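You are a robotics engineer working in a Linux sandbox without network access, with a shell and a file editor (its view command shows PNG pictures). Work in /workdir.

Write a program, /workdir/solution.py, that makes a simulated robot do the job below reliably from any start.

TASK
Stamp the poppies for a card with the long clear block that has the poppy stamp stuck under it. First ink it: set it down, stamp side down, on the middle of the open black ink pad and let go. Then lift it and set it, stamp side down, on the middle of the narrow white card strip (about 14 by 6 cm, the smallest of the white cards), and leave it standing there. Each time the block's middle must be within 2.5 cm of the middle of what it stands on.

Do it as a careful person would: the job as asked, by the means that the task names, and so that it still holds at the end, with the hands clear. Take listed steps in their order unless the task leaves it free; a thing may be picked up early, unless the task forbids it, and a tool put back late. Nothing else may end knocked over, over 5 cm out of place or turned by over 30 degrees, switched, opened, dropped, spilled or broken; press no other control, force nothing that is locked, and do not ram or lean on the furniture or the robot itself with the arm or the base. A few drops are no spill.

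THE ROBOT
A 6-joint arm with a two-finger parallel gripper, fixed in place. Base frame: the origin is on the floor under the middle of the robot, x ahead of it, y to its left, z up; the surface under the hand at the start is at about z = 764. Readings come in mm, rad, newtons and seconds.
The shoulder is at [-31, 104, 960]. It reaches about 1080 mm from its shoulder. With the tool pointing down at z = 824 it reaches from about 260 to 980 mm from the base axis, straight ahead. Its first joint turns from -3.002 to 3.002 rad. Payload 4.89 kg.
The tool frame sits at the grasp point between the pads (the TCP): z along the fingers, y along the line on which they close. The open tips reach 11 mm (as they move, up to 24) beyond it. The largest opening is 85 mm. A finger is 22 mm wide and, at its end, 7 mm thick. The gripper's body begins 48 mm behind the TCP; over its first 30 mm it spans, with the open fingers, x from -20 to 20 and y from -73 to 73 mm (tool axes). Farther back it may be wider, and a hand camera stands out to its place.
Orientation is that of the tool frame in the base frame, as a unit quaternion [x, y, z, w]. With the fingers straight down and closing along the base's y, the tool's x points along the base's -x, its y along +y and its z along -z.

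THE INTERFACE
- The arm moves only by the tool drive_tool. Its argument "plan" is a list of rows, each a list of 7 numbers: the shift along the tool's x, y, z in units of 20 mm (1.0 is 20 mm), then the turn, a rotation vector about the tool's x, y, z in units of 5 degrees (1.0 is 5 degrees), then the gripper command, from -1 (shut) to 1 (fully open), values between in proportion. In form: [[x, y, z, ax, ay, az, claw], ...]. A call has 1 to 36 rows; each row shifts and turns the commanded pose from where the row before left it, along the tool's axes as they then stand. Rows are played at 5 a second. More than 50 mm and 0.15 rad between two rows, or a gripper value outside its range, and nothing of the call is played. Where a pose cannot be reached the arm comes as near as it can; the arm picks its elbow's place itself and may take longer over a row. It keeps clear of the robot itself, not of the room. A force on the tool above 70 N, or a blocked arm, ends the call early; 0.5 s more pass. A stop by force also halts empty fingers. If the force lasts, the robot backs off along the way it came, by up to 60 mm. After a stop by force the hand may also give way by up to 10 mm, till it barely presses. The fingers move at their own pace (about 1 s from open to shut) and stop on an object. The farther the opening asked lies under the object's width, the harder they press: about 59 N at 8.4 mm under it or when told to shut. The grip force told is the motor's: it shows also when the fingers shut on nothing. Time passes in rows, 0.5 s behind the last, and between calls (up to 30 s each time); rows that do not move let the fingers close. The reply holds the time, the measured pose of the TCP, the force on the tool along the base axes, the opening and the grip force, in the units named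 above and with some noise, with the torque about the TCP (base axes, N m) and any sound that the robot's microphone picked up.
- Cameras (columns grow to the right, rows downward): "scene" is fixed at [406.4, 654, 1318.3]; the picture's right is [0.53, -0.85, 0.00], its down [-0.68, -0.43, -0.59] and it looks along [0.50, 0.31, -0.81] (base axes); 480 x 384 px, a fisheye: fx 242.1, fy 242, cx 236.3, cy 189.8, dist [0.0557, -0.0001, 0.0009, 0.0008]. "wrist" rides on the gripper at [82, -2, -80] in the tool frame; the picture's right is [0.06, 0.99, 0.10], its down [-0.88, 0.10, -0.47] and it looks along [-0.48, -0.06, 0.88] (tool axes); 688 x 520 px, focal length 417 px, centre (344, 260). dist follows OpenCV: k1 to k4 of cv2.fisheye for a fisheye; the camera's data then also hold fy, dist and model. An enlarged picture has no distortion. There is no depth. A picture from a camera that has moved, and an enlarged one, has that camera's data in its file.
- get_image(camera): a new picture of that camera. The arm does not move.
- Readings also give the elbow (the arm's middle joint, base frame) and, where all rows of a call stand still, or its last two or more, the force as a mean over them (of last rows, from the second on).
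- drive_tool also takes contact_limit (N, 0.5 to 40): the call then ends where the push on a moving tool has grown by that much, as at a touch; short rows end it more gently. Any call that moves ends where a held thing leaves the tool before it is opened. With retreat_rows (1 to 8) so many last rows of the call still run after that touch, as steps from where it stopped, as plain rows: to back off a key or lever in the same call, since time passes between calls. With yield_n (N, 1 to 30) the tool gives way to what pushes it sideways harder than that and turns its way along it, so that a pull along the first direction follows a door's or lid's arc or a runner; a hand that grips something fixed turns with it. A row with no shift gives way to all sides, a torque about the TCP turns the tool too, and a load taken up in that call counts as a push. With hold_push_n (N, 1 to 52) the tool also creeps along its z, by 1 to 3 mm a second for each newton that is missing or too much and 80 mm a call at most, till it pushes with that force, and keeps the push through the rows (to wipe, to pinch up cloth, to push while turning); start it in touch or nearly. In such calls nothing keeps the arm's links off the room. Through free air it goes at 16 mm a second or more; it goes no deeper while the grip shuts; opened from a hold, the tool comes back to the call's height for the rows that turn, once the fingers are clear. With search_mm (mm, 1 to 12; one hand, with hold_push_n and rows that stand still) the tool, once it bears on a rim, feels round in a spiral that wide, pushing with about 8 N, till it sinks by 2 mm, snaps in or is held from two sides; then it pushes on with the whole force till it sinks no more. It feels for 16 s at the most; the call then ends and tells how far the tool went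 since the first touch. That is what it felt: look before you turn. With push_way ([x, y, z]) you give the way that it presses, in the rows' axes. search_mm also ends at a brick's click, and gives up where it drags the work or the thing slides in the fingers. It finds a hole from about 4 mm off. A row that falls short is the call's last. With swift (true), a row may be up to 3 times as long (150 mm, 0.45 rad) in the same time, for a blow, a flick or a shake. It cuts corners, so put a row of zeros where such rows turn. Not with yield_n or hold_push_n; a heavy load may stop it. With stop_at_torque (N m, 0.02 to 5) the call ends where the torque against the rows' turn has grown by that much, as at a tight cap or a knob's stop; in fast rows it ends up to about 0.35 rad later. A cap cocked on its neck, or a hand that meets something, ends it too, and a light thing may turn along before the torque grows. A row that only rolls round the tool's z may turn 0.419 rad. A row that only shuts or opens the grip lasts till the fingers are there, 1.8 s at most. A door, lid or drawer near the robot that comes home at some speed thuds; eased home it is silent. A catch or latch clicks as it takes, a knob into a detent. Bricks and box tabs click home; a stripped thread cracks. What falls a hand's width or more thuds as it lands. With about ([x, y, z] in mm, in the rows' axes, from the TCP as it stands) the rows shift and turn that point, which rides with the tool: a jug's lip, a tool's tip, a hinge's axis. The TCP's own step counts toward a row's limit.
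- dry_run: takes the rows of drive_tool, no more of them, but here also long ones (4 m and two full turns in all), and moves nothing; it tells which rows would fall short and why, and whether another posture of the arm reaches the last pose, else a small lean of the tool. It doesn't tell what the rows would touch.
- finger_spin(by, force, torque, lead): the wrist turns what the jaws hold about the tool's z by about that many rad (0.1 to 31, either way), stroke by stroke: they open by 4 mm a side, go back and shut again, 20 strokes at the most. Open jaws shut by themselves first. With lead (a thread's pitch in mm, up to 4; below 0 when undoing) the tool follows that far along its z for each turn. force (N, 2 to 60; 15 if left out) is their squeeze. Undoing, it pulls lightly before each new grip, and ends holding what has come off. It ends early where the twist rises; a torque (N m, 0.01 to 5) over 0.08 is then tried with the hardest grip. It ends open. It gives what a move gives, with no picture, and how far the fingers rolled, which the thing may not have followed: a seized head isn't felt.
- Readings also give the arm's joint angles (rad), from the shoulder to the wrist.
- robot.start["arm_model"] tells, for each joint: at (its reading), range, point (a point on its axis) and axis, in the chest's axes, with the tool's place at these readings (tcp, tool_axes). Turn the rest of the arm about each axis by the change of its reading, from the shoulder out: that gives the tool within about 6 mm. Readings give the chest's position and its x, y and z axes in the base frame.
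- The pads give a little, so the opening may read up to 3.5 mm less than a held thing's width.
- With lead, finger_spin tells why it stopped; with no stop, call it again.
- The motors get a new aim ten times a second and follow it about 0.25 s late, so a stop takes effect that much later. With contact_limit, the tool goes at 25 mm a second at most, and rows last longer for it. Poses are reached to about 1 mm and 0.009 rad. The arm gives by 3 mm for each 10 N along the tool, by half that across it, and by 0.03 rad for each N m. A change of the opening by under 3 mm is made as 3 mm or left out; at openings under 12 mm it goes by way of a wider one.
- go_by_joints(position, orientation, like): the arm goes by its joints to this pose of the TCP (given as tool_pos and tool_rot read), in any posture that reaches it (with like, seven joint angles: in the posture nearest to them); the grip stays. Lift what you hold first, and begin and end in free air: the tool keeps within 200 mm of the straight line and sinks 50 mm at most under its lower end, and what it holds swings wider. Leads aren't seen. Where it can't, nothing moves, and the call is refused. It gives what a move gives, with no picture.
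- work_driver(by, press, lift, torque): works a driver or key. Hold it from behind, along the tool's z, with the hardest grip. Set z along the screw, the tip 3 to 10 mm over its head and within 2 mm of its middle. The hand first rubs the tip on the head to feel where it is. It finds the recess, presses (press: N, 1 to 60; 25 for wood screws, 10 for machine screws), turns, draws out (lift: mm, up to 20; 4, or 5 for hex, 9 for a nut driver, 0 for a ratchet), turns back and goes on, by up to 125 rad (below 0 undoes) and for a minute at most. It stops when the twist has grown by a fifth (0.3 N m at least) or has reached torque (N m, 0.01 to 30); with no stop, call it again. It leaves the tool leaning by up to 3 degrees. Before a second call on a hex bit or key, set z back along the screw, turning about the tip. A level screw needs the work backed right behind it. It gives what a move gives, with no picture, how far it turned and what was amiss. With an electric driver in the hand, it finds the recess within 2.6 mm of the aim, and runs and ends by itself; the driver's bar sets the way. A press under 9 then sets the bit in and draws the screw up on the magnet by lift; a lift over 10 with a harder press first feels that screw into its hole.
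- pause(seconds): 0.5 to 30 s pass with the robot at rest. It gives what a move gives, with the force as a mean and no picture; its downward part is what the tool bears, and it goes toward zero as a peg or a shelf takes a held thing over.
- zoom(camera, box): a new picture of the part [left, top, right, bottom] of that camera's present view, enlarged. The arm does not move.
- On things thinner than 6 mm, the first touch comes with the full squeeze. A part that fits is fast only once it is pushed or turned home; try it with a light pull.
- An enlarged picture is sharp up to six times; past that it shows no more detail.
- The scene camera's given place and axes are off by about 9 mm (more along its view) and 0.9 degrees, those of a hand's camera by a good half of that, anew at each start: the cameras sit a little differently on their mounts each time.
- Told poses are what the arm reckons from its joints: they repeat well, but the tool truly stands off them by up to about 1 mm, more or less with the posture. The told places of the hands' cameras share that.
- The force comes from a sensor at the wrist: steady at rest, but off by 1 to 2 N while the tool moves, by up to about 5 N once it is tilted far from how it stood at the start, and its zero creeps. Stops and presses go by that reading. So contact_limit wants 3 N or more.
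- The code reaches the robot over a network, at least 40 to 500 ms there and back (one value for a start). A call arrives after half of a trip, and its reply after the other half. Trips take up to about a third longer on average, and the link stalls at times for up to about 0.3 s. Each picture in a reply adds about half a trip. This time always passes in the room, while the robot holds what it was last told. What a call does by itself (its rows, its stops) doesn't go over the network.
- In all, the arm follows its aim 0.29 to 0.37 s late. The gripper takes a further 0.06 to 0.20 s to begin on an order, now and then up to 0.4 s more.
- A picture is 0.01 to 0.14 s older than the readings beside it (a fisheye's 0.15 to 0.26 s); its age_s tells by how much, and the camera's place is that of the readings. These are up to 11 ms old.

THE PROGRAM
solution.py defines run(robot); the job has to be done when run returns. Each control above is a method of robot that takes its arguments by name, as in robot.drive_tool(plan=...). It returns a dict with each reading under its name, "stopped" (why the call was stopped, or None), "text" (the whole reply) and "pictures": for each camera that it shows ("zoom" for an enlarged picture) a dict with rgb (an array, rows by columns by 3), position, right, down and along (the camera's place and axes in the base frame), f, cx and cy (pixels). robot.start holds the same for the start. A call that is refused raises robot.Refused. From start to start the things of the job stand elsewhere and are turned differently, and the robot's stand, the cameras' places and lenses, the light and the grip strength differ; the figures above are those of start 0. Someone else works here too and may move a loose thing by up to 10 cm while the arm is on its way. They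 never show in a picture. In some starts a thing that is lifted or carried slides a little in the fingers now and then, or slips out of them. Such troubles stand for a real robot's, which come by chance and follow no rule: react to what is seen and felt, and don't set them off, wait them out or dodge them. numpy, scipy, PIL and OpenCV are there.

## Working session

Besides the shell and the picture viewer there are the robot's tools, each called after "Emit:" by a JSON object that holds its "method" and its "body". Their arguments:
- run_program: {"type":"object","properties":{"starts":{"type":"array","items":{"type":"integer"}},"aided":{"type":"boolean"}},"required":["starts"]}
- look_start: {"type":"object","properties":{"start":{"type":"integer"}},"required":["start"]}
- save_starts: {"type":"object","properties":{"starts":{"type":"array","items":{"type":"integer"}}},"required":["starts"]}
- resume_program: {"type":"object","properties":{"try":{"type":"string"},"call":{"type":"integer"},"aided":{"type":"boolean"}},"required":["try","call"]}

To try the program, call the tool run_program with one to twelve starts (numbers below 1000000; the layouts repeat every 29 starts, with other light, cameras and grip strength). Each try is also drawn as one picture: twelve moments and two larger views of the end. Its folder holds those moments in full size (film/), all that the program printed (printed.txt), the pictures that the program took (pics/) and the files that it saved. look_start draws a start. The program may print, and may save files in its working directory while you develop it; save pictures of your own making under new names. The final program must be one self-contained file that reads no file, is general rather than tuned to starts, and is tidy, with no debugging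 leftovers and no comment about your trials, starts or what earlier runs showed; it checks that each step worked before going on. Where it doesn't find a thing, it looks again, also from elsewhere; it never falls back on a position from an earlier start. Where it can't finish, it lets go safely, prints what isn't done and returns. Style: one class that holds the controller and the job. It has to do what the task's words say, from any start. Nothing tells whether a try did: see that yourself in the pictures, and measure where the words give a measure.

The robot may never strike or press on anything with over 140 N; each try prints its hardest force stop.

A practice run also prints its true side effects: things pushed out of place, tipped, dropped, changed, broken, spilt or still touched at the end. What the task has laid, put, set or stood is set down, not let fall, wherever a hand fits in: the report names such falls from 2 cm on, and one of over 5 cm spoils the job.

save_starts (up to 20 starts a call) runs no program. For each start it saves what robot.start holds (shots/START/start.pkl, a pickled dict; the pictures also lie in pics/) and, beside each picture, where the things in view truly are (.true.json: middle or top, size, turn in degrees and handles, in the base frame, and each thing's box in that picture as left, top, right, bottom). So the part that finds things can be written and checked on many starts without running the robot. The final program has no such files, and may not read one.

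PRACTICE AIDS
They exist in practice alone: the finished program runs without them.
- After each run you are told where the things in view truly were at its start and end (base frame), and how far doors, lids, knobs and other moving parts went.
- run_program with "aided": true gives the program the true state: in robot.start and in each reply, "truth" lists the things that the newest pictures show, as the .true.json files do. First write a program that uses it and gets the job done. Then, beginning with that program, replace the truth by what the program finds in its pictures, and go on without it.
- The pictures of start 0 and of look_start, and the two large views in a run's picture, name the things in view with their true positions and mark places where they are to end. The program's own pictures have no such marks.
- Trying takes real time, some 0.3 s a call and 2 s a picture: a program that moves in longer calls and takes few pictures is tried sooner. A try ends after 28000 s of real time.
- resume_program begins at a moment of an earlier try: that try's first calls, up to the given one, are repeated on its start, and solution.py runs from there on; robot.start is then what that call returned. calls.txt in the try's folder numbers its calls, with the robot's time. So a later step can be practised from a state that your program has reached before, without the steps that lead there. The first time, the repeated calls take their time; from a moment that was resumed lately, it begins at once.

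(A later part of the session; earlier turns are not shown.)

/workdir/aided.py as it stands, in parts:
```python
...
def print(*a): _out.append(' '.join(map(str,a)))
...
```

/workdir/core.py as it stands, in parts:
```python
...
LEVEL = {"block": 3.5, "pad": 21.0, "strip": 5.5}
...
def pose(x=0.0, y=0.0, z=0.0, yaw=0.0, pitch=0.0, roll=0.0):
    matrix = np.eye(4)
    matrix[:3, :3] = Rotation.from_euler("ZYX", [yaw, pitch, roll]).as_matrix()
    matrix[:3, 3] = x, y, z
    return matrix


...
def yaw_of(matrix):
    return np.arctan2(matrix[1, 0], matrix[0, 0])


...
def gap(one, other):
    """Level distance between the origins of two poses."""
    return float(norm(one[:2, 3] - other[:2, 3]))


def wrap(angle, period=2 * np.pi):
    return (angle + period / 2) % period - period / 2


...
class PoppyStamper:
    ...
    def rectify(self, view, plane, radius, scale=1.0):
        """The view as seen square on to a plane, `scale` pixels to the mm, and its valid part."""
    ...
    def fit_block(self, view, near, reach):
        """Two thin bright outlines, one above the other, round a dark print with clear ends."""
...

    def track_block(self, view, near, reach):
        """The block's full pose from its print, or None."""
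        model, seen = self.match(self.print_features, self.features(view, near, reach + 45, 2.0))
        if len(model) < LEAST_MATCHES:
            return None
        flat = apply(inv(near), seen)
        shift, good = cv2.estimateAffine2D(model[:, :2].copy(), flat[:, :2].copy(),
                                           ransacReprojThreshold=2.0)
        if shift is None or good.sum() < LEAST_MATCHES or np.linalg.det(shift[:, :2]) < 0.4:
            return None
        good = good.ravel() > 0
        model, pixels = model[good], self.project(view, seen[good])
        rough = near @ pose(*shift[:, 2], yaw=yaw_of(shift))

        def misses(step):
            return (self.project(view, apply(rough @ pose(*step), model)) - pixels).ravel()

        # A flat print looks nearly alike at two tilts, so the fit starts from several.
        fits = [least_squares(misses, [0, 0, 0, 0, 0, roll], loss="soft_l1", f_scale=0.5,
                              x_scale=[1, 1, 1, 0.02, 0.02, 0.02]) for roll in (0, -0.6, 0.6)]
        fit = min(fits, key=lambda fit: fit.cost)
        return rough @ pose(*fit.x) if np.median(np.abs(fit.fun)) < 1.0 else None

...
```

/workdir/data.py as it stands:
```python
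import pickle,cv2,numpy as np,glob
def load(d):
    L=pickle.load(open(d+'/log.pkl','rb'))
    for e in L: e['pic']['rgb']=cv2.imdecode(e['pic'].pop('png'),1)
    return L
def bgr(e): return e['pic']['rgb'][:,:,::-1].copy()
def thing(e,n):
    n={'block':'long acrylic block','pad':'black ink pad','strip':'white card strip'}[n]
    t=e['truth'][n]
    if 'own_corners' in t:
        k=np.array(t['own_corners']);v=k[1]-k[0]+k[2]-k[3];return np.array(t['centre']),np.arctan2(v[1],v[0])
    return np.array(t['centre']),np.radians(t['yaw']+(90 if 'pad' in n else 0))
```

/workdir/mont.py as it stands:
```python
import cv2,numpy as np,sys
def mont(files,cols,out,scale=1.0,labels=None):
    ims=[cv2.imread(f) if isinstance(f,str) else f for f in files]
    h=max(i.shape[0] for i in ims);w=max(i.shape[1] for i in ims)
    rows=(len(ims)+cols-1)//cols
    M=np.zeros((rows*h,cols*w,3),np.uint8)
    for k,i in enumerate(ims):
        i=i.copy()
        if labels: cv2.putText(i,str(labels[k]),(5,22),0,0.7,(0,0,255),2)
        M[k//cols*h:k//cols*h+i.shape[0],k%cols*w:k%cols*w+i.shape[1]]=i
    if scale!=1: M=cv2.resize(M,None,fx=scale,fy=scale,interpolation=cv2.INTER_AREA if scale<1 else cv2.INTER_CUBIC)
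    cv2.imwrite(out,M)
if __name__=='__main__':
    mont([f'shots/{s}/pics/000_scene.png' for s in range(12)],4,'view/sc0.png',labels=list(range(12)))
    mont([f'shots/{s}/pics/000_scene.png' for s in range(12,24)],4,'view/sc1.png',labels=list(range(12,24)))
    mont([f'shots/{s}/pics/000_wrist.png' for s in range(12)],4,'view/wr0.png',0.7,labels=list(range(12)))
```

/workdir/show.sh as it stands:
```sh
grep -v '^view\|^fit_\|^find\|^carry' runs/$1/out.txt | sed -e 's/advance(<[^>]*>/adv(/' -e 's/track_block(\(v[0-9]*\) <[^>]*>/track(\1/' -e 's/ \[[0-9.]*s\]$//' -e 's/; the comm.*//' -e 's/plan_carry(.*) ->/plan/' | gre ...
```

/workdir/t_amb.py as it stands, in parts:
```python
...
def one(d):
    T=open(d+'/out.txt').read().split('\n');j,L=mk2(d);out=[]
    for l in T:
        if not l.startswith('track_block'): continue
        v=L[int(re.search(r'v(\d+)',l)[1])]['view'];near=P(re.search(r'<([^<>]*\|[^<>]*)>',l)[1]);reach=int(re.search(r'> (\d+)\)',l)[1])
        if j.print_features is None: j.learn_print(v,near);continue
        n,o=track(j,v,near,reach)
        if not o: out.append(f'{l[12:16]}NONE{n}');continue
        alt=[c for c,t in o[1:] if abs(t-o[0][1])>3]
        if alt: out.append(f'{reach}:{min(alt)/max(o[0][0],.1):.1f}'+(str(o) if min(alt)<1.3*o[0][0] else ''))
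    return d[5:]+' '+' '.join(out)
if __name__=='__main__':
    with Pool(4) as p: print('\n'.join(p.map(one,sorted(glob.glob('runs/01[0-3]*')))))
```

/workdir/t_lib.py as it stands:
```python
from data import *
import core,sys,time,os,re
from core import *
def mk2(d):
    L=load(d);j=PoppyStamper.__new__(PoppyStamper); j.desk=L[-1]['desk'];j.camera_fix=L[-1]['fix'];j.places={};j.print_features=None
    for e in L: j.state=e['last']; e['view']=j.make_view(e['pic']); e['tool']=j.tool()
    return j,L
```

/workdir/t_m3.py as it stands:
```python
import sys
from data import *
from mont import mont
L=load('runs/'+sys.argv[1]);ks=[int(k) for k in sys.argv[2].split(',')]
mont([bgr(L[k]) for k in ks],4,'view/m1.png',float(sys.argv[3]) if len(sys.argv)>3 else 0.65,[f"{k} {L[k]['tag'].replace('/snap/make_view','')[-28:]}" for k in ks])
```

Emit:
{"method": "run_program", "body": {"starts": [17,2,6,28]}}

```text
start 17: the program ran to its end; ended at 185 s after 72 calls; force stops 0; side effects: long block lies mostly off the cloth; picture: runs/014_start17/film.png
truly, at the start (base frame, mm): long acrylic block middle [732.0, 255.0, 768.0], turned -44.0 degrees; black ink pad middle [523.0, 480.0, 769.0], turned -145.0 degrees; white card strip middle [560.0, 632.0, 762.0], its own corners [[494.0, 669.0, 762.0], [581.0, 559.0, 762.0], [626.0, 595.0, 762.0], [539.0, 704.0, 762.0]], 100% lying open; grid paper middle [546.0, 623.0, 760.0], its own corners [[301.0, 701.0, 760.0], [575.0, 368.0, 760.0], [791.0, 545.0, 760.0], [517.0, 879.0, 760.0]], 100% lying open; folded white card base middle [545.0, 654.0, 761.0], its own corners [[461.0, 675.0, 761.0], [549.0, 567.0, 761.0], [549.0, 567.0, 760.0], [461.0, 675.0, 760.0]], 52% lying open; dragonfly cling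 stamp middle [458.0, 746.0, 763.0], turned -40.0 degrees
truly, at the end (base frame, mm): long acrylic block middle [726.0, 260.0, 768.0], turned -45.0 degrees; black ink pad middle [526.0, 481.0, 769.0], turned -146.0 degrees; white card strip middle [560.0, 632.0, 762.0], its own corners [[494.0, 669.0, 762.0], [581.0, 559.0, 762.0], [626.0, 595.0, 762.0], [539.0, 704.0, 763.0]], 100% lying open; poppy field cling stamp middle [726.0, 259.0, 759.0], turned 135.0 degrees; black ink pad lid middle [858.0, 399.0, 763.0], turned -42.0 degrees; stamp scrub pad middle [860.0, 104.0, 764.0], turned -62.0 degrees; sponge middle [971.0, 218.0, 773.0]; red ink pad lid middle [954.0, 489.0, 771.0], turned -47.0 degrees; stamp cleaner spray trigger middle [897.0, -18.0, 937.0], turned to -0.0 degrees (shut 0.0, open 20.0); green ink pad lid middle [1011.0, 426.0, 771.0], turned -52.0 degrees; stamp cleaner spray middle [927.0, -12.0, 869.0], turned 10.0 degrees; blue ink pad lid middle [1071.0, 356.0, 771.0], turned -59.0 degrees; grid paper middle [546.0, 623.0, 760.0], its own corners [[301.0, 701.0, 760.0], [575.0, 368.0, 760.0], [791.0, 545.0, 760.0], [517.0, 879.0, 760.0]], 100% lying open; red marker middle [1052.0, 510.0, 762.0], turned -50.0 degrees; black cutting mat middle [597.0, 659.0, 758.0], turned -51.0 degrees; folded white card base middle [545.0, 654.0, 761.0], its own corners [[461.0, 675.0, 761.0], [549.0, 567.0, 761.0], [549.0, 567.0, 760.0], [461.0, 675.0, 760.0]], 52% lying open
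truly, parts that move: poppy stamp case lid turns from 0 (shut) to 184 (open) degrees: -0 at the start, -0 to -0 on the way, -0 at the end; stamp cleaner spray trigger turns from 0 (shut) to 20 (open) degrees: -0 at the start, -0 to -0 on the way, -0 at the end
Setback: staged drop
Setback: the block is not in the hand
Setback: the block is not in the hand
Setback: the block is not in the hand
Setback: the block is not in the hand
Setback: the block is not in the hand
Setback: the block is not in the hand
Setback: the block is not in the hand
Setback: the block is not in the hand
Setback: the block is not in the hand
Not done: inking the stamp, and standing it on the strip.

start 2: the program ran to its end; ended at 266 s after 107 calls; force stops 0; side effects: none; picture: runs/014_start2/film.png
truly, at the start (base frame, mm): long acrylic block middle [758.0, 279.0, 777.0], turned -40.0 degrees; black ink pad middle [688.0, 491.0, 778.0], turned -7.0 degrees; white card strip middle [557.0, 641.0, 770.0], its own corners [[488.0, 673.0, 771.0], [583.0, 570.0, 770.0], [625.0, 609.0, 771.0], [530.0, 712.0, 771.0]], 100% lying open; grid paper middle [543.0, 631.0, 768.0], its own corners [[293.0, 690.0, 768.0], [593.0, 379.0, 768.0], [794.0, 573.0, 768.0], [494.0, 884.0, 768.0]], 100% lying open
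truly, at the end (base frame, mm): long acrylic block middle [555.0, 641.0, 782.0], turned 133.0 degrees; black ink pad middle [683.0, 491.0, 778.0], turned -7.0 degrees; white card strip middle [557.0, 641.0, 770.0], its own corners [[488.0, 673.0, 771.0], [583.0, 570.0, 770.0], [625.0, 609.0, 771.0], [530.0, 712.0, 771.0]], 100% lying open; grid paper middle [543.0, 631.0, 768.0], its own corners [[293.0, 690.0, 768.0], [592.0, 379.0, 768.0], [794.0, 573.0, 768.0], [494.0, 884.0, 768.0]], 100% lying open; poppy field cling stamp middle [556.0, 642.0, 772.0], turned -47.0 degrees; folded white card base middle [540.0, 662.0, 769.0], its own corners [[454.0, 677.0, 770.0], [551.0, 576.0, 770.0], [551.0, 576.0, 769.0], [454.0, 677.0, 769.0]], 52% lying open; black cutting mat middle [591.0, 671.0, 767.0], turned -46.0 degrees; dragonfly cling stamp middle [446.0, 747.0, 772.0], turned -35.0 degrees; poppy stamp case lid middle [448.0, 821.0, 782.0], turned to -0.0 degrees (shut 0.0, open 184.0)
truly, parts that move: poppy stamp case lid turns from 0 (shut) to 184 (open) degrees: -0 at the start, -0 to -0 on the way, -0 at the end
Setback: staged drop
Done: the stamp was inked and stands on the middle of the strip.

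start 6: the program ran to its end; ended at 222 s after 96 calls; force stops 0; side effects: none; picture: runs/014_start6/film.png
truly, at the start (base frame, mm): long acrylic block middle [694.0, 279.0, 763.0], turned -38.0 degrees; black ink pad middle [544.0, 483.0, 763.0], turned 40.0 degrees; white card strip middle [481.0, 634.0, 756.0], its own corners [[412.0, 664.0, 757.0], [510.0, 564.0, 756.0], [551.0, 605.0, 757.0], [452.0, 704.0, 757.0]], 100% lying open; grid paper middle [468.0, 624.0, 754.0], its own corners [[216.0, 674.0, 754.0], [526.0, 373.0, 754.0], [720.0, 574.0, 754.0], [411.0, 875.0, 754.0]], 100% lying open; poppy field cling stamp middle [694.0, 277.0, 753.0], turned 142.0 degrees; folded white card base middle [463.0, 654.0, 755.0], its own corners [[378.0, 666.0, 756.0], [477.0, 569.0, 756.0], [477.0, 569.0, 755.0], [378.0, 666.0, 755.0]], 52% lying open; black cutting mat middle [515.0, 666.0, 753.0], turned -44.0 degrees; black ink pad lid middle [803.0, 442.0, 758.0], turned -40.0 degrees
truly, at the end (base frame, mm): long acrylic block middle [484.0, 632.0, 767.0], turned -45.0 degrees; black ink pad middle [544.0, 482.0, 763.0], turned 40.0 degrees; white card strip middle [481.0, 634.0, 756.0], its own corners [[412.0, 664.0, 757.0], [510.0, 564.0, 756.0], [551.0, 605.0, 757.0], [452.0, 704.0, 757.0]], 100% lying open; grid paper middle [468.0, 624.0, 754.0], its own corners [[216.0, 674.0, 754.0], [526.0, 373.0, 754.0], [720.0, 574.0, 754.0], [411.0, 875.0, 754.0]], 100% lying open; poppy field cling stamp middle [484.0, 631.0, 757.0], turned 135.0 degrees; folded white card base middle [463.0, 654.0, 755.0], its own corners [[378.0, 666.0, 756.0], [477.0, 569.0, 756.0], [477.0, 569.0, 755.0], [378.0, 666.0, 755.0]], 52%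 lying open; black cutting mat middle [515.0, 666.0, 753.0], turned -44.0 degrees; dragonfly cling stamp middle [367.0, 736.0, 758.0], turned -33.0 degrees
truly, parts that move: poppy stamp case lid turns from 0 (shut) to 184 (open) degrees: -0 at the start, -0 to -0 on the way, -0 at the end
Setback: stopped in row 9: the held thing left the tool; the commanded pose is now the measured one
Setback: stopped in row 5: the held thing left the tool; the commanded pose is now the measured one
Done: the stamp was inked and stands on the middle of the strip.

start 28: the program ran to its end; ended at 213 s after 86 calls; force stops 0; side effects: none; picture: runs/014_start28/film.png
truly, at the start (base frame, mm): long acrylic block middle [715.0, 208.0, 780.0], turned -46.0 degrees; black ink pad middle [708.0, 552.0, 781.0], turned 70.0 degrees; white card strip middle [550.0, 588.0, 774.0], its own corners [[485.0, 626.0, 774.0], [569.0, 515.0, 774.0], [615.0, 550.0, 774.0], [531.0, 661.0, 775.0]], 100% lying open; grid paper middle [536.0, 580.0, 772.0], its own corners [[292.0, 662.0, 772.0], [560.0, 324.0, 772.0], [779.0, 497.0, 772.0], [511.0, 836.0, 772.0]], 100% lying open; dragonfly cling stamp middle [450.0, 704.0, 776.0], turned -41.0 degrees; folded white card base middle [535.0, 610.0, 773.0], its own corners [[451.0, 633.0, 774.0], [538.0, 523.0, 774.0], [538.0, 523.0, 772.0], [451.0, 633.0, 772.0]], 52% lying open; black cutting mat middle [587.0, 615.0, 770.0], turned -52.0 degrees; poppy stamp case lid middle [459.0, 777.0, 786.0], turned to -0.0 degrees (shut 0.0, open 184.0); poppy stamp case middle [457.0, 779.0, 778.0], turned -41.0 degrees
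truly, at the end (base frame, mm): long acrylic block middle [550.0, 587.0, 785.0], turned -53.0 degrees; black ink pad middle [709.0, 554.0, 781.0], turned 70.0 degrees; white card strip middle [550.0, 588.0, 773.0], its own corners [[485.0, 626.0, 774.0], [569.0, 515.0, 774.0], [615.0, 550.0, 774.0], [530.0, 661.0, 775.0]], 100% lying open; grid paper middle [536.0, 580.0, 772.0], its own corners [[292.0, 662.0, 772.0], [560.0, 324.0, 772.0], [779.0, 497.0, 772.0], [511.0, 836.0, 772.0]], 100% lying open; poppy field cling stamp middle [550.0, 586.0, 775.0], turned 127.0 degrees; folded white card base middle [535.0, 610.0, 773.0], its own corners [[451.0, 633.0, 774.0], [538.0, 524.0, 774.0], [538.0, 523.0, 772.0], [451.0, 633.0, 772.0]], 52% lying open; black cutting mat middle [587.0, 615.0, 770.0], turned -52.0 degrees; dragonfly cling stamp middle [450.0, 704.0, 776.0], turned -41.0 degrees; poppy stamp case lid middle [459.0, 777.0, 786.0], turned to -0.0 degrees (shut 0.0, open 184.0)
truly, parts that move: poppy stamp case lid turns from 0 (shut) to 184 (open) degrees: -0 at the start, -0 to -0 on the way, -0 at the end; stamp cleaner spray trigger turns from 0 (shut) to 20 (open) degrees: -0 at the start, -0 to -0 on the way, -0 at the end
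Setback: stopped in row 10: the held thing left the tool; the commanded pose is now the measured one
Done: the stamp was inked and stands on the middle of the strip.
```

```bash
cd /workdir && sh show.sh 014_start17 | sed -n 22,70p | cut -c1-170; grep '^view' runs/014_start17/out.txt | sed -n 17,30p; python t_m3.py 014_start17 17,18,19,20,21,22,23,24 0.7
```

```text
set_fingers(73) -> None at <500.4 464.8 826.6 | -55.9 0.1 -0.1> F[0.3, 0.1, -0.1] w73.3 g0.1 t123.0 
set_fingers(73) -> None at <500.4 464.8 826.6 | -55.9 0.1 -0.1> F[0.3, 0.1, -0.1] w73.3 g0.1 t123.0 
adv( 15) -> True at <500.9 465.0 857.3 | -55.9 0.1 -0.1> F[-0.2, 0.2, 0.0] w73.3 g0.0 t124.8 
track(v17 140) -> <499.7 462.9 776.2 | 124.0 -0.4 -34.2>
plan_hold(<499.7 462.9 776.2 | 124.0 -0.4 -34.2> home) -> <0.0 0.0 25.9 | 0.0 0.0 0.0>
track(v18 110) -> <499.1 463.0 775.9 | 123.9 0.1 -34.3>
set_fingers(73.00) -> None at <488.8 453.9 857.2 | 123.8 -0.1 -34.2> F[1.0, -0.5, 0.6] w73.3 g0.1 t134.7 
adv( 15) -> True at <472.9 445.5 822.7 | 123.8 -0.1 -34.2> F[1.0, -0.4, 0.0] w73.3 g0.0 t137.1 
adv( 5) -> True at <486.2 454.5 796.6 | 123.8 -0.1 -34.2> F[1.1, -0.2, 0.4] w73.3 g0.0 t139.7 
set_fingers(46.00) -> None at <487.6 455.3 797.6 | 124.0 0.3 -34.3> F[3.3, 0.1, 2.4] w59.2 g47.5 t141.7 
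track(v19 40) -> <499.1 462.6 776.3 | 123.7 0.2 -34.4>
measure_hold() -> None hold <0.3 0.0 25.3 | 0.0 -0.0 0.0> block <499.6 462.9 776.7 | 124.0 0.3 -34.3>
adv( 8) -> True at <486.5 454.8 827.7 | 123.9 0.3 -34.0> F[0.6, -0.4, -2.1] w59.2 g47.7 t144.0 
track(v20 40) -> None
measure_hold() RAISED RuntimeError('the block is not in the hand')
adv( 8) -> True at <486.9 454.9 829.2 | 123.9 0.3 -34.0> F[0.7, -0.4, -2.0] w59.2 g47.8 t145.8 
track(v21 40) -> None
measure_hold() RAISED RuntimeError('the block is not in the hand')
adv( 8) -> True at <486.9 454.9 829.2 | 123.9 0.3 -34.0> F[0.7, -0.5, -2.0] w59.2 g47.3 t147.6 
track(v22 40) -> None
measure_hold() RAISED RuntimeError('the block is not in the hand')
adv( 8) -> True at <486.9 454.9 829.2 | 123.9 0.3 -34.0> F[0.7, -0.4, -1.9] w59.2 g47.5 t149.4 
track(v23 40) -> <503.0 453.8 808.9 | 121.0 4.6 -7.0>
measure_hold() -> None hold <7.6 0.0 22.4 | 0.0 -4.6 0.0> block <502.3 453.9 811.2 | 121.3 4.1 -34.1>
adv( 10) -> True at <497.4 460.5 830.6 | 121.6 -4.7 -0.4> F[0.0, -0.6, -1.6] w59.2 g47.8 t152.4 
adv( 10) -> True at <727.3 259.0 830.8 | 135.3 -4.6 0.3> F[-0.4, 0.3, -1.7] w59.2 g47.4 t165.8 
track(v24 40) -> None
measure_hold() RAISED RuntimeError('the block is not in the hand')
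adv( 8) -> True at <727.3 259.1 830.8 | 135.3 -4.6 0.3> F[-0.4, 0.3, -1.8] w59.2 g48.1 t167.6 
track(v25 40) -> None
measure_hold() RAISED RuntimeError('the block is not in the hand')
adv( 8) -> True at <727.3 259.1 830.3 | 135.3 -4.6 0.3> F[-0.3, 0.2, -1.6] w59.2 g47.6 t169.4 
track(v26 40) -> None
measure_hold() RAISED RuntimeError('the block is not in the hand')
adv( 8) -> True at <727.3 259.1 830.3 | 135.3 -4.6 0.3> F[-0.2, 0.2, -1.9] w59.2 g47.6 t171.2 
track(v27 40) -> None
measure_hold() RAISED RuntimeError('the block is not in the hand')
adv( 8) -> True at <727.3 259.1 830.3 | 135.3 -4.6 0.3> F[-0.4, 0.0, -1.6] w59.2 g47.5 t173.0 
track(v28 40) -> None
measure_hold() RAISED RuntimeError('the block is not in the hand')
adv( 8) -> True at <727.3 259.1 830.3 | 135.3 -4.6 0.3> F[-0.3, 0.2, -1.7] w59.2 g48.0 t174.8 
track(v29 40) -> None
measure_hold() RAISED RuntimeError('the block is not in the hand')
adv( 2) -> False at <727.9 258.7 789.5 | 135.3 -4.6 0.3> F[0.0, -0.1, -1.4] w59.2 g47.9 t180.7 stopped in row 24: the force on the tool changed by as 
set_fingers(73.00) -> None at <727.9 258.7 789.2 | 135.3 -4.5 0.2> F[0.0, -0.4, 0.2] w73.3 g0.0 t182.5 
adv( 15) -> True at <728.1 259.0 857.4 | 135.3 -4.5 0.2> F[-0.4, 0.0, -0.2] w73.3 g0.1 t184.7 
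view 16 attempt/stamp_on/carry/carry/convey/convey/measure_hold/snap
view 17 attempt/recover/find/inspect_block/snap
view 18 attempt/carry/carry/pick/sight_block/snap
view 19 attempt/carry/carry/pick/measure_hold/snap
view 20 attempt/carry/carry/convey/convey/measure_hold/snap
view 21 attempt/recover/convey/convey/measure_hold/snap
view 22 attempt/recover/convey/convey/measure_hold/snap
view 23 attempt/recover/convey/convey/measure_hold/snap
view 24 attempt/recover/convey/convey/measure_hold/snap
view 25 attempt/recover/convey/convey/measure_hold/snap
view 26 attempt/recover/convey/convey/measure_hold/snap
view 27 attempt/recover/convey/convey/measure_hold/snap
view 28 attempt/recover/convey/convey/measure_hold/snap
view 29 attempt/recover/convey/convey/measure_hold/snap
```

View /workdir/view/m1.png

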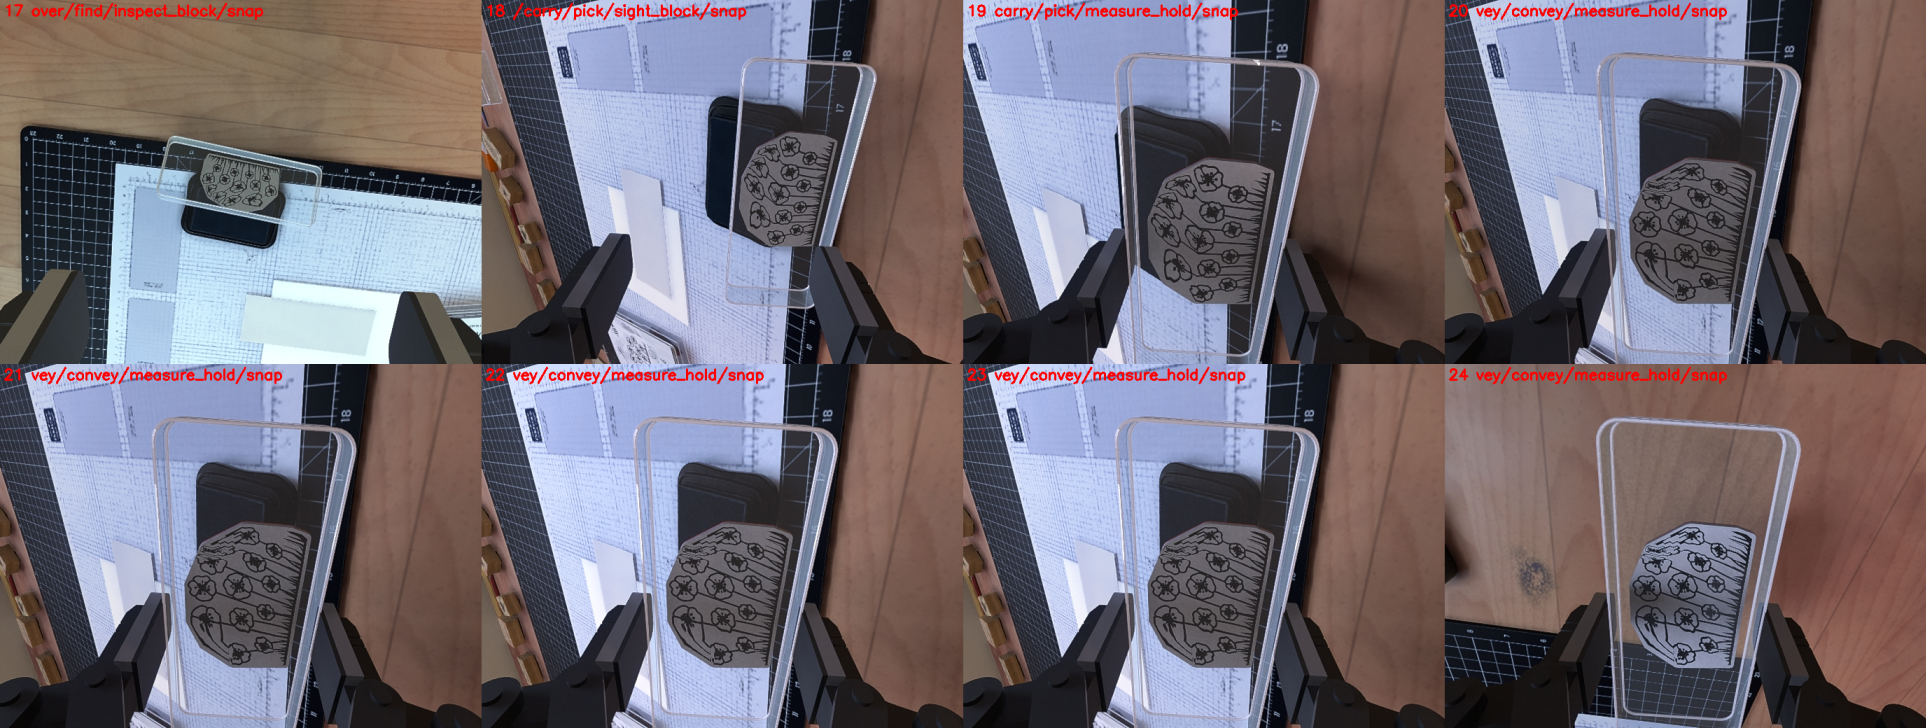

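```bash
cd /workdir && python - <<'E'
from data import *
L=load('runs/014_start17')
ims=[cv2.resize(bgr(L[k])[190:460,230:490],None,fx=2,fy=2,interpolation=cv2.INTER_CUBIC) for k in (19,20,29)]
cv2.imwrite('view/m1.png',np.hstack(ims))
E
ls runs/014_start17 runs/014_start17/film
```

```text
runs/014_start17:
calls.txt
film
film.png
log.pkl
out.txt
pics
printed.txt
solution.py

runs/014_start17/film:
00_0s.png
01_15s.png
02_21s.png
03_54s.png
04_83s.png
05_99s.png
06_106s.png
07_130s.png
08_137s.png
09_166s.png
10_175s.png
11_185s.png
```

View /workdir/view/m1.png

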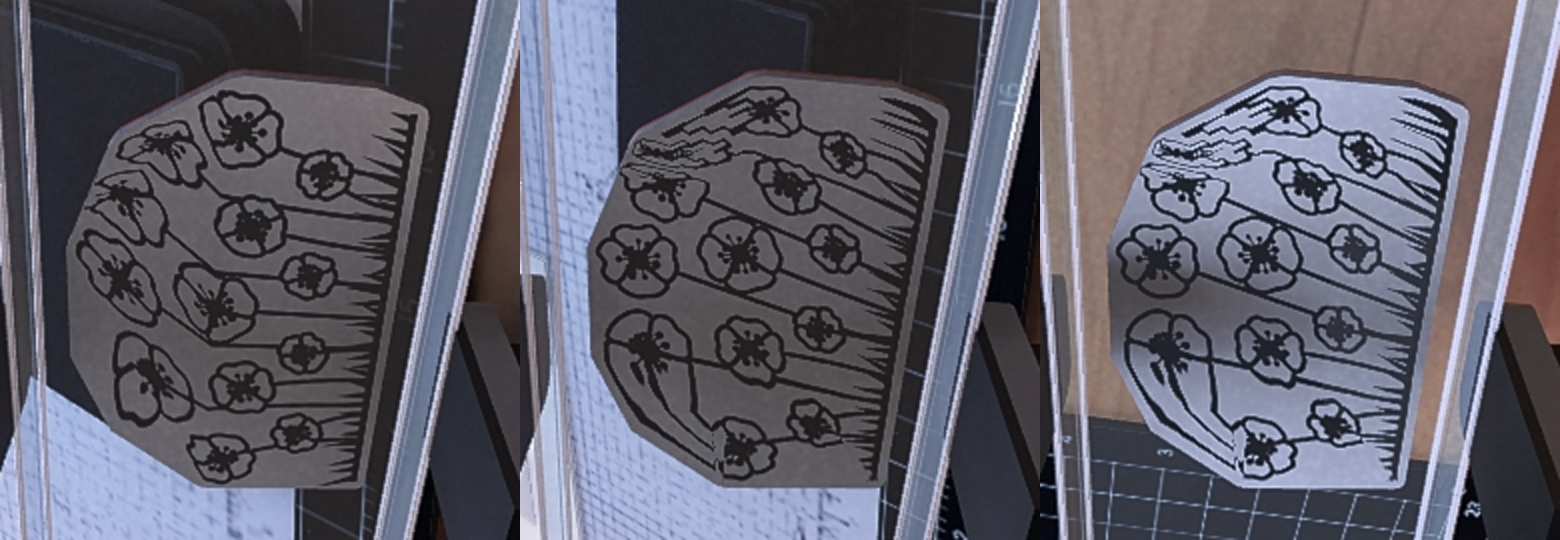

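View /workdir/runs/014_start17/film.png

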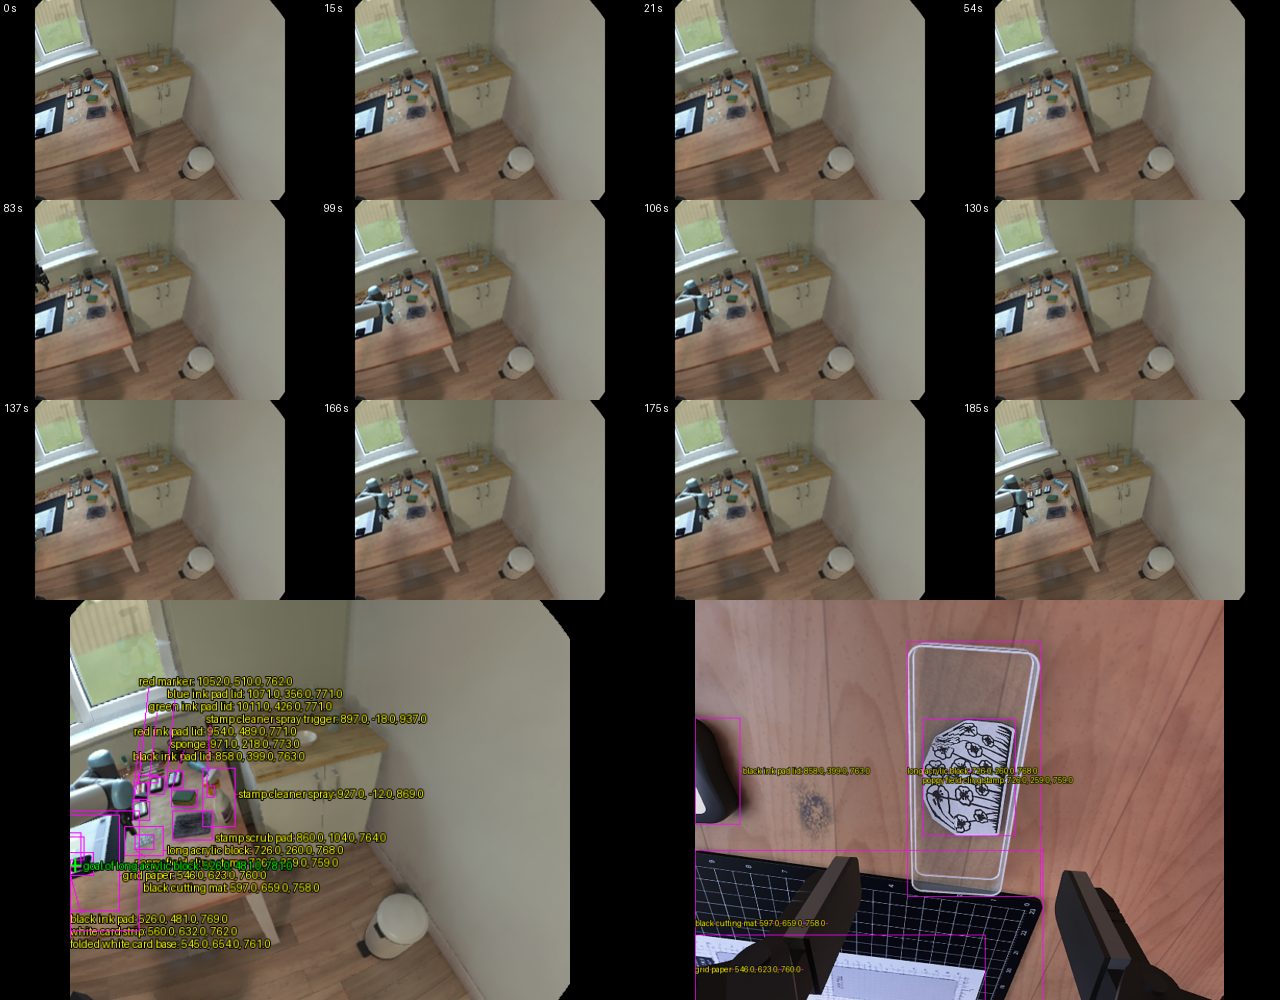

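```bash
cd /workdir && cat > t_var.py <<'E'
from t_lib import *
from multiprocessing import Pool
cv2.setNumThreads(1)
def P(s):
    a=[float(x) for x in s.replace('|',' ').split()];return pose(*a[:3],*np.radians(a[3:]))
def one(d):
    try: T=open(d+'/out.txt').read().split('\n');j,L=mk2(d)
    except Exception as e: return []
    ls=[l for l in T if l.startswith('track_block') and ' 40) ' in l];out=[]
    for l in (ls[:1]+ls[-1:]):
        v=L[int(re.search(r'v(\d+)',l)[1])]['view'];near=P(re.findall(r'<([^<>]*\|[^<>]*)>',l)[-1])
        im=j.rectify(v,near,44,1.7)[0][22:-22,:,::-1];im=np.clip(im*220/np.percentile(im[20:-20,30:-30],90),0,255).astype(np.uint8).copy()
        out.append(im)
    if not out: return []
    x=np.vstack(out);cv2.putText(x,d[5:].replace('_start',' '),(0,12),0,0.45,(0,0,255),1);return [x]
if __name__=='__main__':
    with Pool(4) as p: ims=sum(p.map(one,sorted(glob.glob('runs/0*'))),[])
    n=12;ims+=[np.zeros_like(ims[0])]*(-len(ims)%n)
    cv2.imwrite('view/m1.png',np.vstack([np.hstack(ims[i:i+n]) for i in range(0,len(ims),n)]))
E
python t_var.py; ls -la --time-style=full-iso runs/014_start17/pics | grep png | sed -n 15,28p | cut -c30-; sed -n 45,56p runs/014_start17/calls.txt | cut -c1-120
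```

```text
99 1970-01-01 00:00:00.000000000 +0000 034_wrist.png
48 1970-01-01 00:00:00.000000000 +0000 040_wrist.png
83 1970-01-01 00:00:00.000000000 +0000 042_wrist.png
67 1970-01-01 00:00:00.000000000 +0000 047_wrist.png
24 1970-01-01 00:00:00.000000000 +0000 053_zoom.png
77 1970-01-01 00:00:00.000000000 +0000 055_wrist.png
98 1970-01-01 00:00:00.000000000 +0000 060_wrist.png
83 1970-01-01 00:00:00.000000000 +0000 062_wrist.png
98 1970-01-01 00:00:00.000000000 +0000 065_wrist.png
23 1970-01-01 00:00:00.000000000 +0000 067_wrist.png
06 1970-01-01 00:00:00.000000000 +0000 069_wrist.png
61 1970-01-01 00:00:00.000000000 +0000 073_wrist.png
17 1970-01-01 00:00:00.000000000 +0000 075_wrist.png
50 1970-01-01 00:00:00.000000000 +0000 077_wrist.png
45 137.1 s drive_tool
46 139.7 s drive_tool
47 141.7 s drive_tool
48 141.8 s get_image
49 144.0 s drive_tool
50 144.2 s get_image
51 145.8 s drive_tool
52 146.0 s get_image
53 147.6 s drive_tool
54 147.8 s get_image
55 149.4 s drive_tool
56 149.6 s get_image
```

View /workdir/view/m1.png

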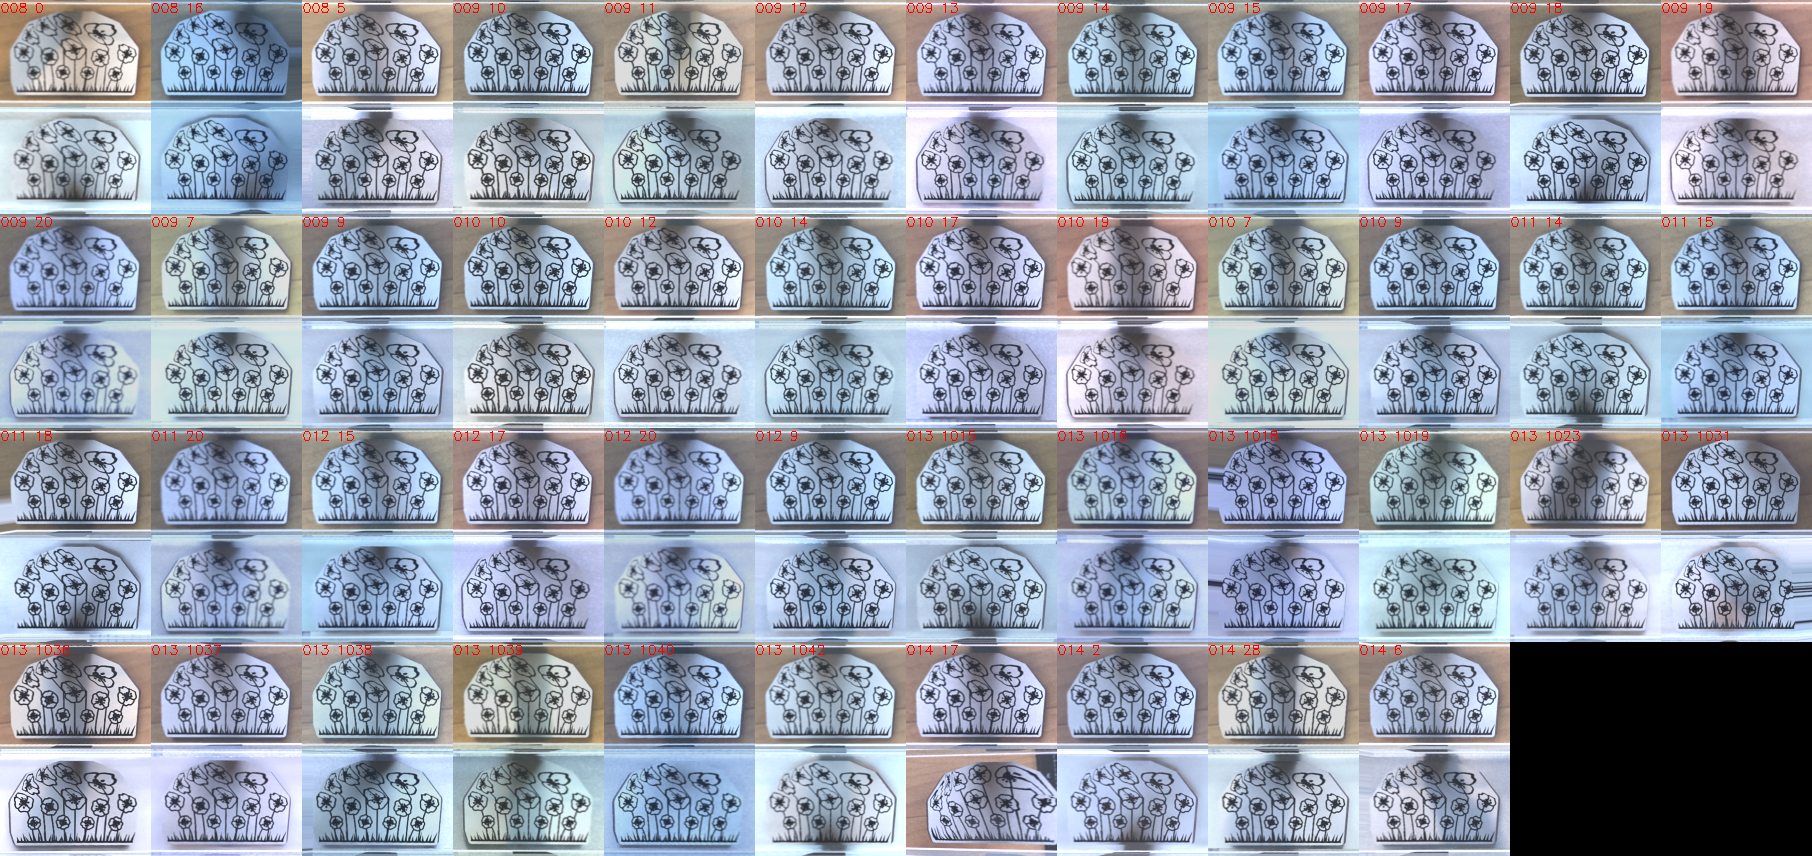

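```bash
cd /workdir && cat > t_rel.py <<'E'
from t_lib import *
from multiprocessing import Pool
cv2.setNumThreads(1)
def P(s):
    a=[float(x) for x in s.replace('|',' ').split()];return pose(*a[:3],*np.radians(a[3:]))
def one(d):
    T=open(d+'/out.txt').read().split('\n');j,L=mk2(d);out=[]
    for l in T:
        if not (l.startswith('track_block') and ' 140) -> <' in l): continue
        e=L[int(re.search(r'v(\d+)',l)[1])];v=e['view'];near,B=map(P,re.findall(r'<([^<>]*\|[^<>]*)>',l))
        pl=e['places']
        g='home' if 'home' not in pl or gap(pl['home'],B)<30 else 'pad' if B[2,3]-j.desk>15 else 'strip' if gap(pl['strip'],B)<15 else 'else'
        best=[]
        for h in (3.5,24.5):
            LEVEL['block']=h
            s,p=j.fit_block(v,near,40);best.append((round(100*s),round(gap(p,B)),round(abs(np.degrees(wrap(yaw_of(p)-yaw_of(B),np.pi)))),round(p[2,3]-B[2,3])))
        out.append((g,best))
    return out
if __name__=='__main__':
    with Pool(4) as p: R=sum(p.map(one,sorted(glob.glob('runs/01[0-4]*'))),[])
    for g in ('home','pad','strip','else'):
        b=[(max(x),min(x)) for k,x in R if k==g];ok=lambda x:x[1]<6 and x[2]<4 and abs(x[3])<8
        print(g,len(b),'ok',sorted(x[0] for x,y in b if ok(x)),'\n   bad',sorted(x for x,y in b if not ok(x)))
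E
python t_rel.py
python - <<'E'
from t_lib import *
def P(s):
    a=[float(x) for x in s.replace('|',' ').split()];return pose(*a[:3],*np.radians(a[3:]))
d='runs/013_start1036';T=open(d+'/out.txt').read().split('\n');j,L=mk2(d);out=[]
for l in T:
    if l.startswith('track_block') and ' 40) ' in l:
        k=int(re.search(r'v(\d+)',l)[1]);v=L[k]['view'];near=P(re.findall(r'<([^<>]*\|[^<>]*)>',l)[-1])
        im=j.rectify(v,near,44,3)[0][40:-40,:,::-1].astype(np.uint8).copy();cv2.putText(im,str(k),(0,12),0,0.45,(0,0,255),1);out.append(im)
cv2.imwrite('view/m1.png',np.vstack([np.hstack(out[i:i+4]) for i in range(0,16,4)]))
E
```

```text
home 58 ok [25, 26, 26, 26, 27, 27, 28, 28, 29, 29, 29, 30, 30, 31, 31, 31, 31, 31, 31, 31, 31, 31, 31, 31, 32, 32, 32, 32, 32, 32, 32, 32, 32, 32, 32, 32, 32, 32, 33, 33, 33, 33, 33, 33, 33, 33, 33, 33, 33, 34, 34, 34, 34, 34, 34, 34, 36, 36] 
   bad []
pad 65 ok [16, 18, 19, 19, 20, 20, 20, 20, 21, 21, 21, 21, 21, 21, 22, 22, 22, 23, 23, 23, 24, 25, 25, 25, 25, 25, 25, 25, 26, 26, 26, 26, 26, 26, 26, 27, 28, 29, 30, 31, 31, 31, 33] 
   bad [(17, 4, 2, -16), (17, 7, 1, -22), (17, 7, 53, -18), (18, 4, 0, -16), (18, 4, 2, -16), (18, 7, 0, -22), (18, 9, 0, -21), (20, 14, 71, -22), (21, 7, 0, -21), (21, 8, 1, -22), (21, 14, 0, -22), (21, 19, 0, -22), (22, 9, 1, -21), (22, 10, 1, -22), (22, 10, 1, -22), (22, 12, 0, -20), (22, 18, 0, -21), (23, 8, 0, -22), (23, 10, 0, -21), (23, 11, 0, -22), (23, 19, 0, -22), (25, 9, 0, -21)]
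strip 50 ok [12, 13, 14, 17, 17, 18, 18, 18, 19, 20, 21, 21, 21, 21, 22, 22, 24, 24, 25, 25, 25, 25, 25, 27, 27, 27] 
   bad [(12, 4, 51, -5), (12, 8, 4, -4), (12, 8, 5, -4), (14, 5, 49, 16), (16, 4, 48, -5), (16, 6, 0, 16), (16, 7, 1, 16), (17, 6, 1, -4), (17, 9, 1, 16), (18, 3, 51, -3), (18, 5, 0, 16), (18, 5, 0, 17), (18, 6, 1, 16), (18, 7, 0, 16), (19, 3, 50, -4), (19, 5, 59, -5), (19, 5, 60, -5), (19, 6, 59, -4), (19, 8, 0, 16), (19, 8, 0, 17), (19, 12, 87, -4), (21, 7, 0, 16), (23, 9, 0, 16), (28, 7, 0, 16)]
else 10 ok [17, 18, 22, 26, 28, 30, 32] 
   bad [(12, 10, 53, 18), (20, 2, 0, 11), (23, 3, 0, -11)]
```

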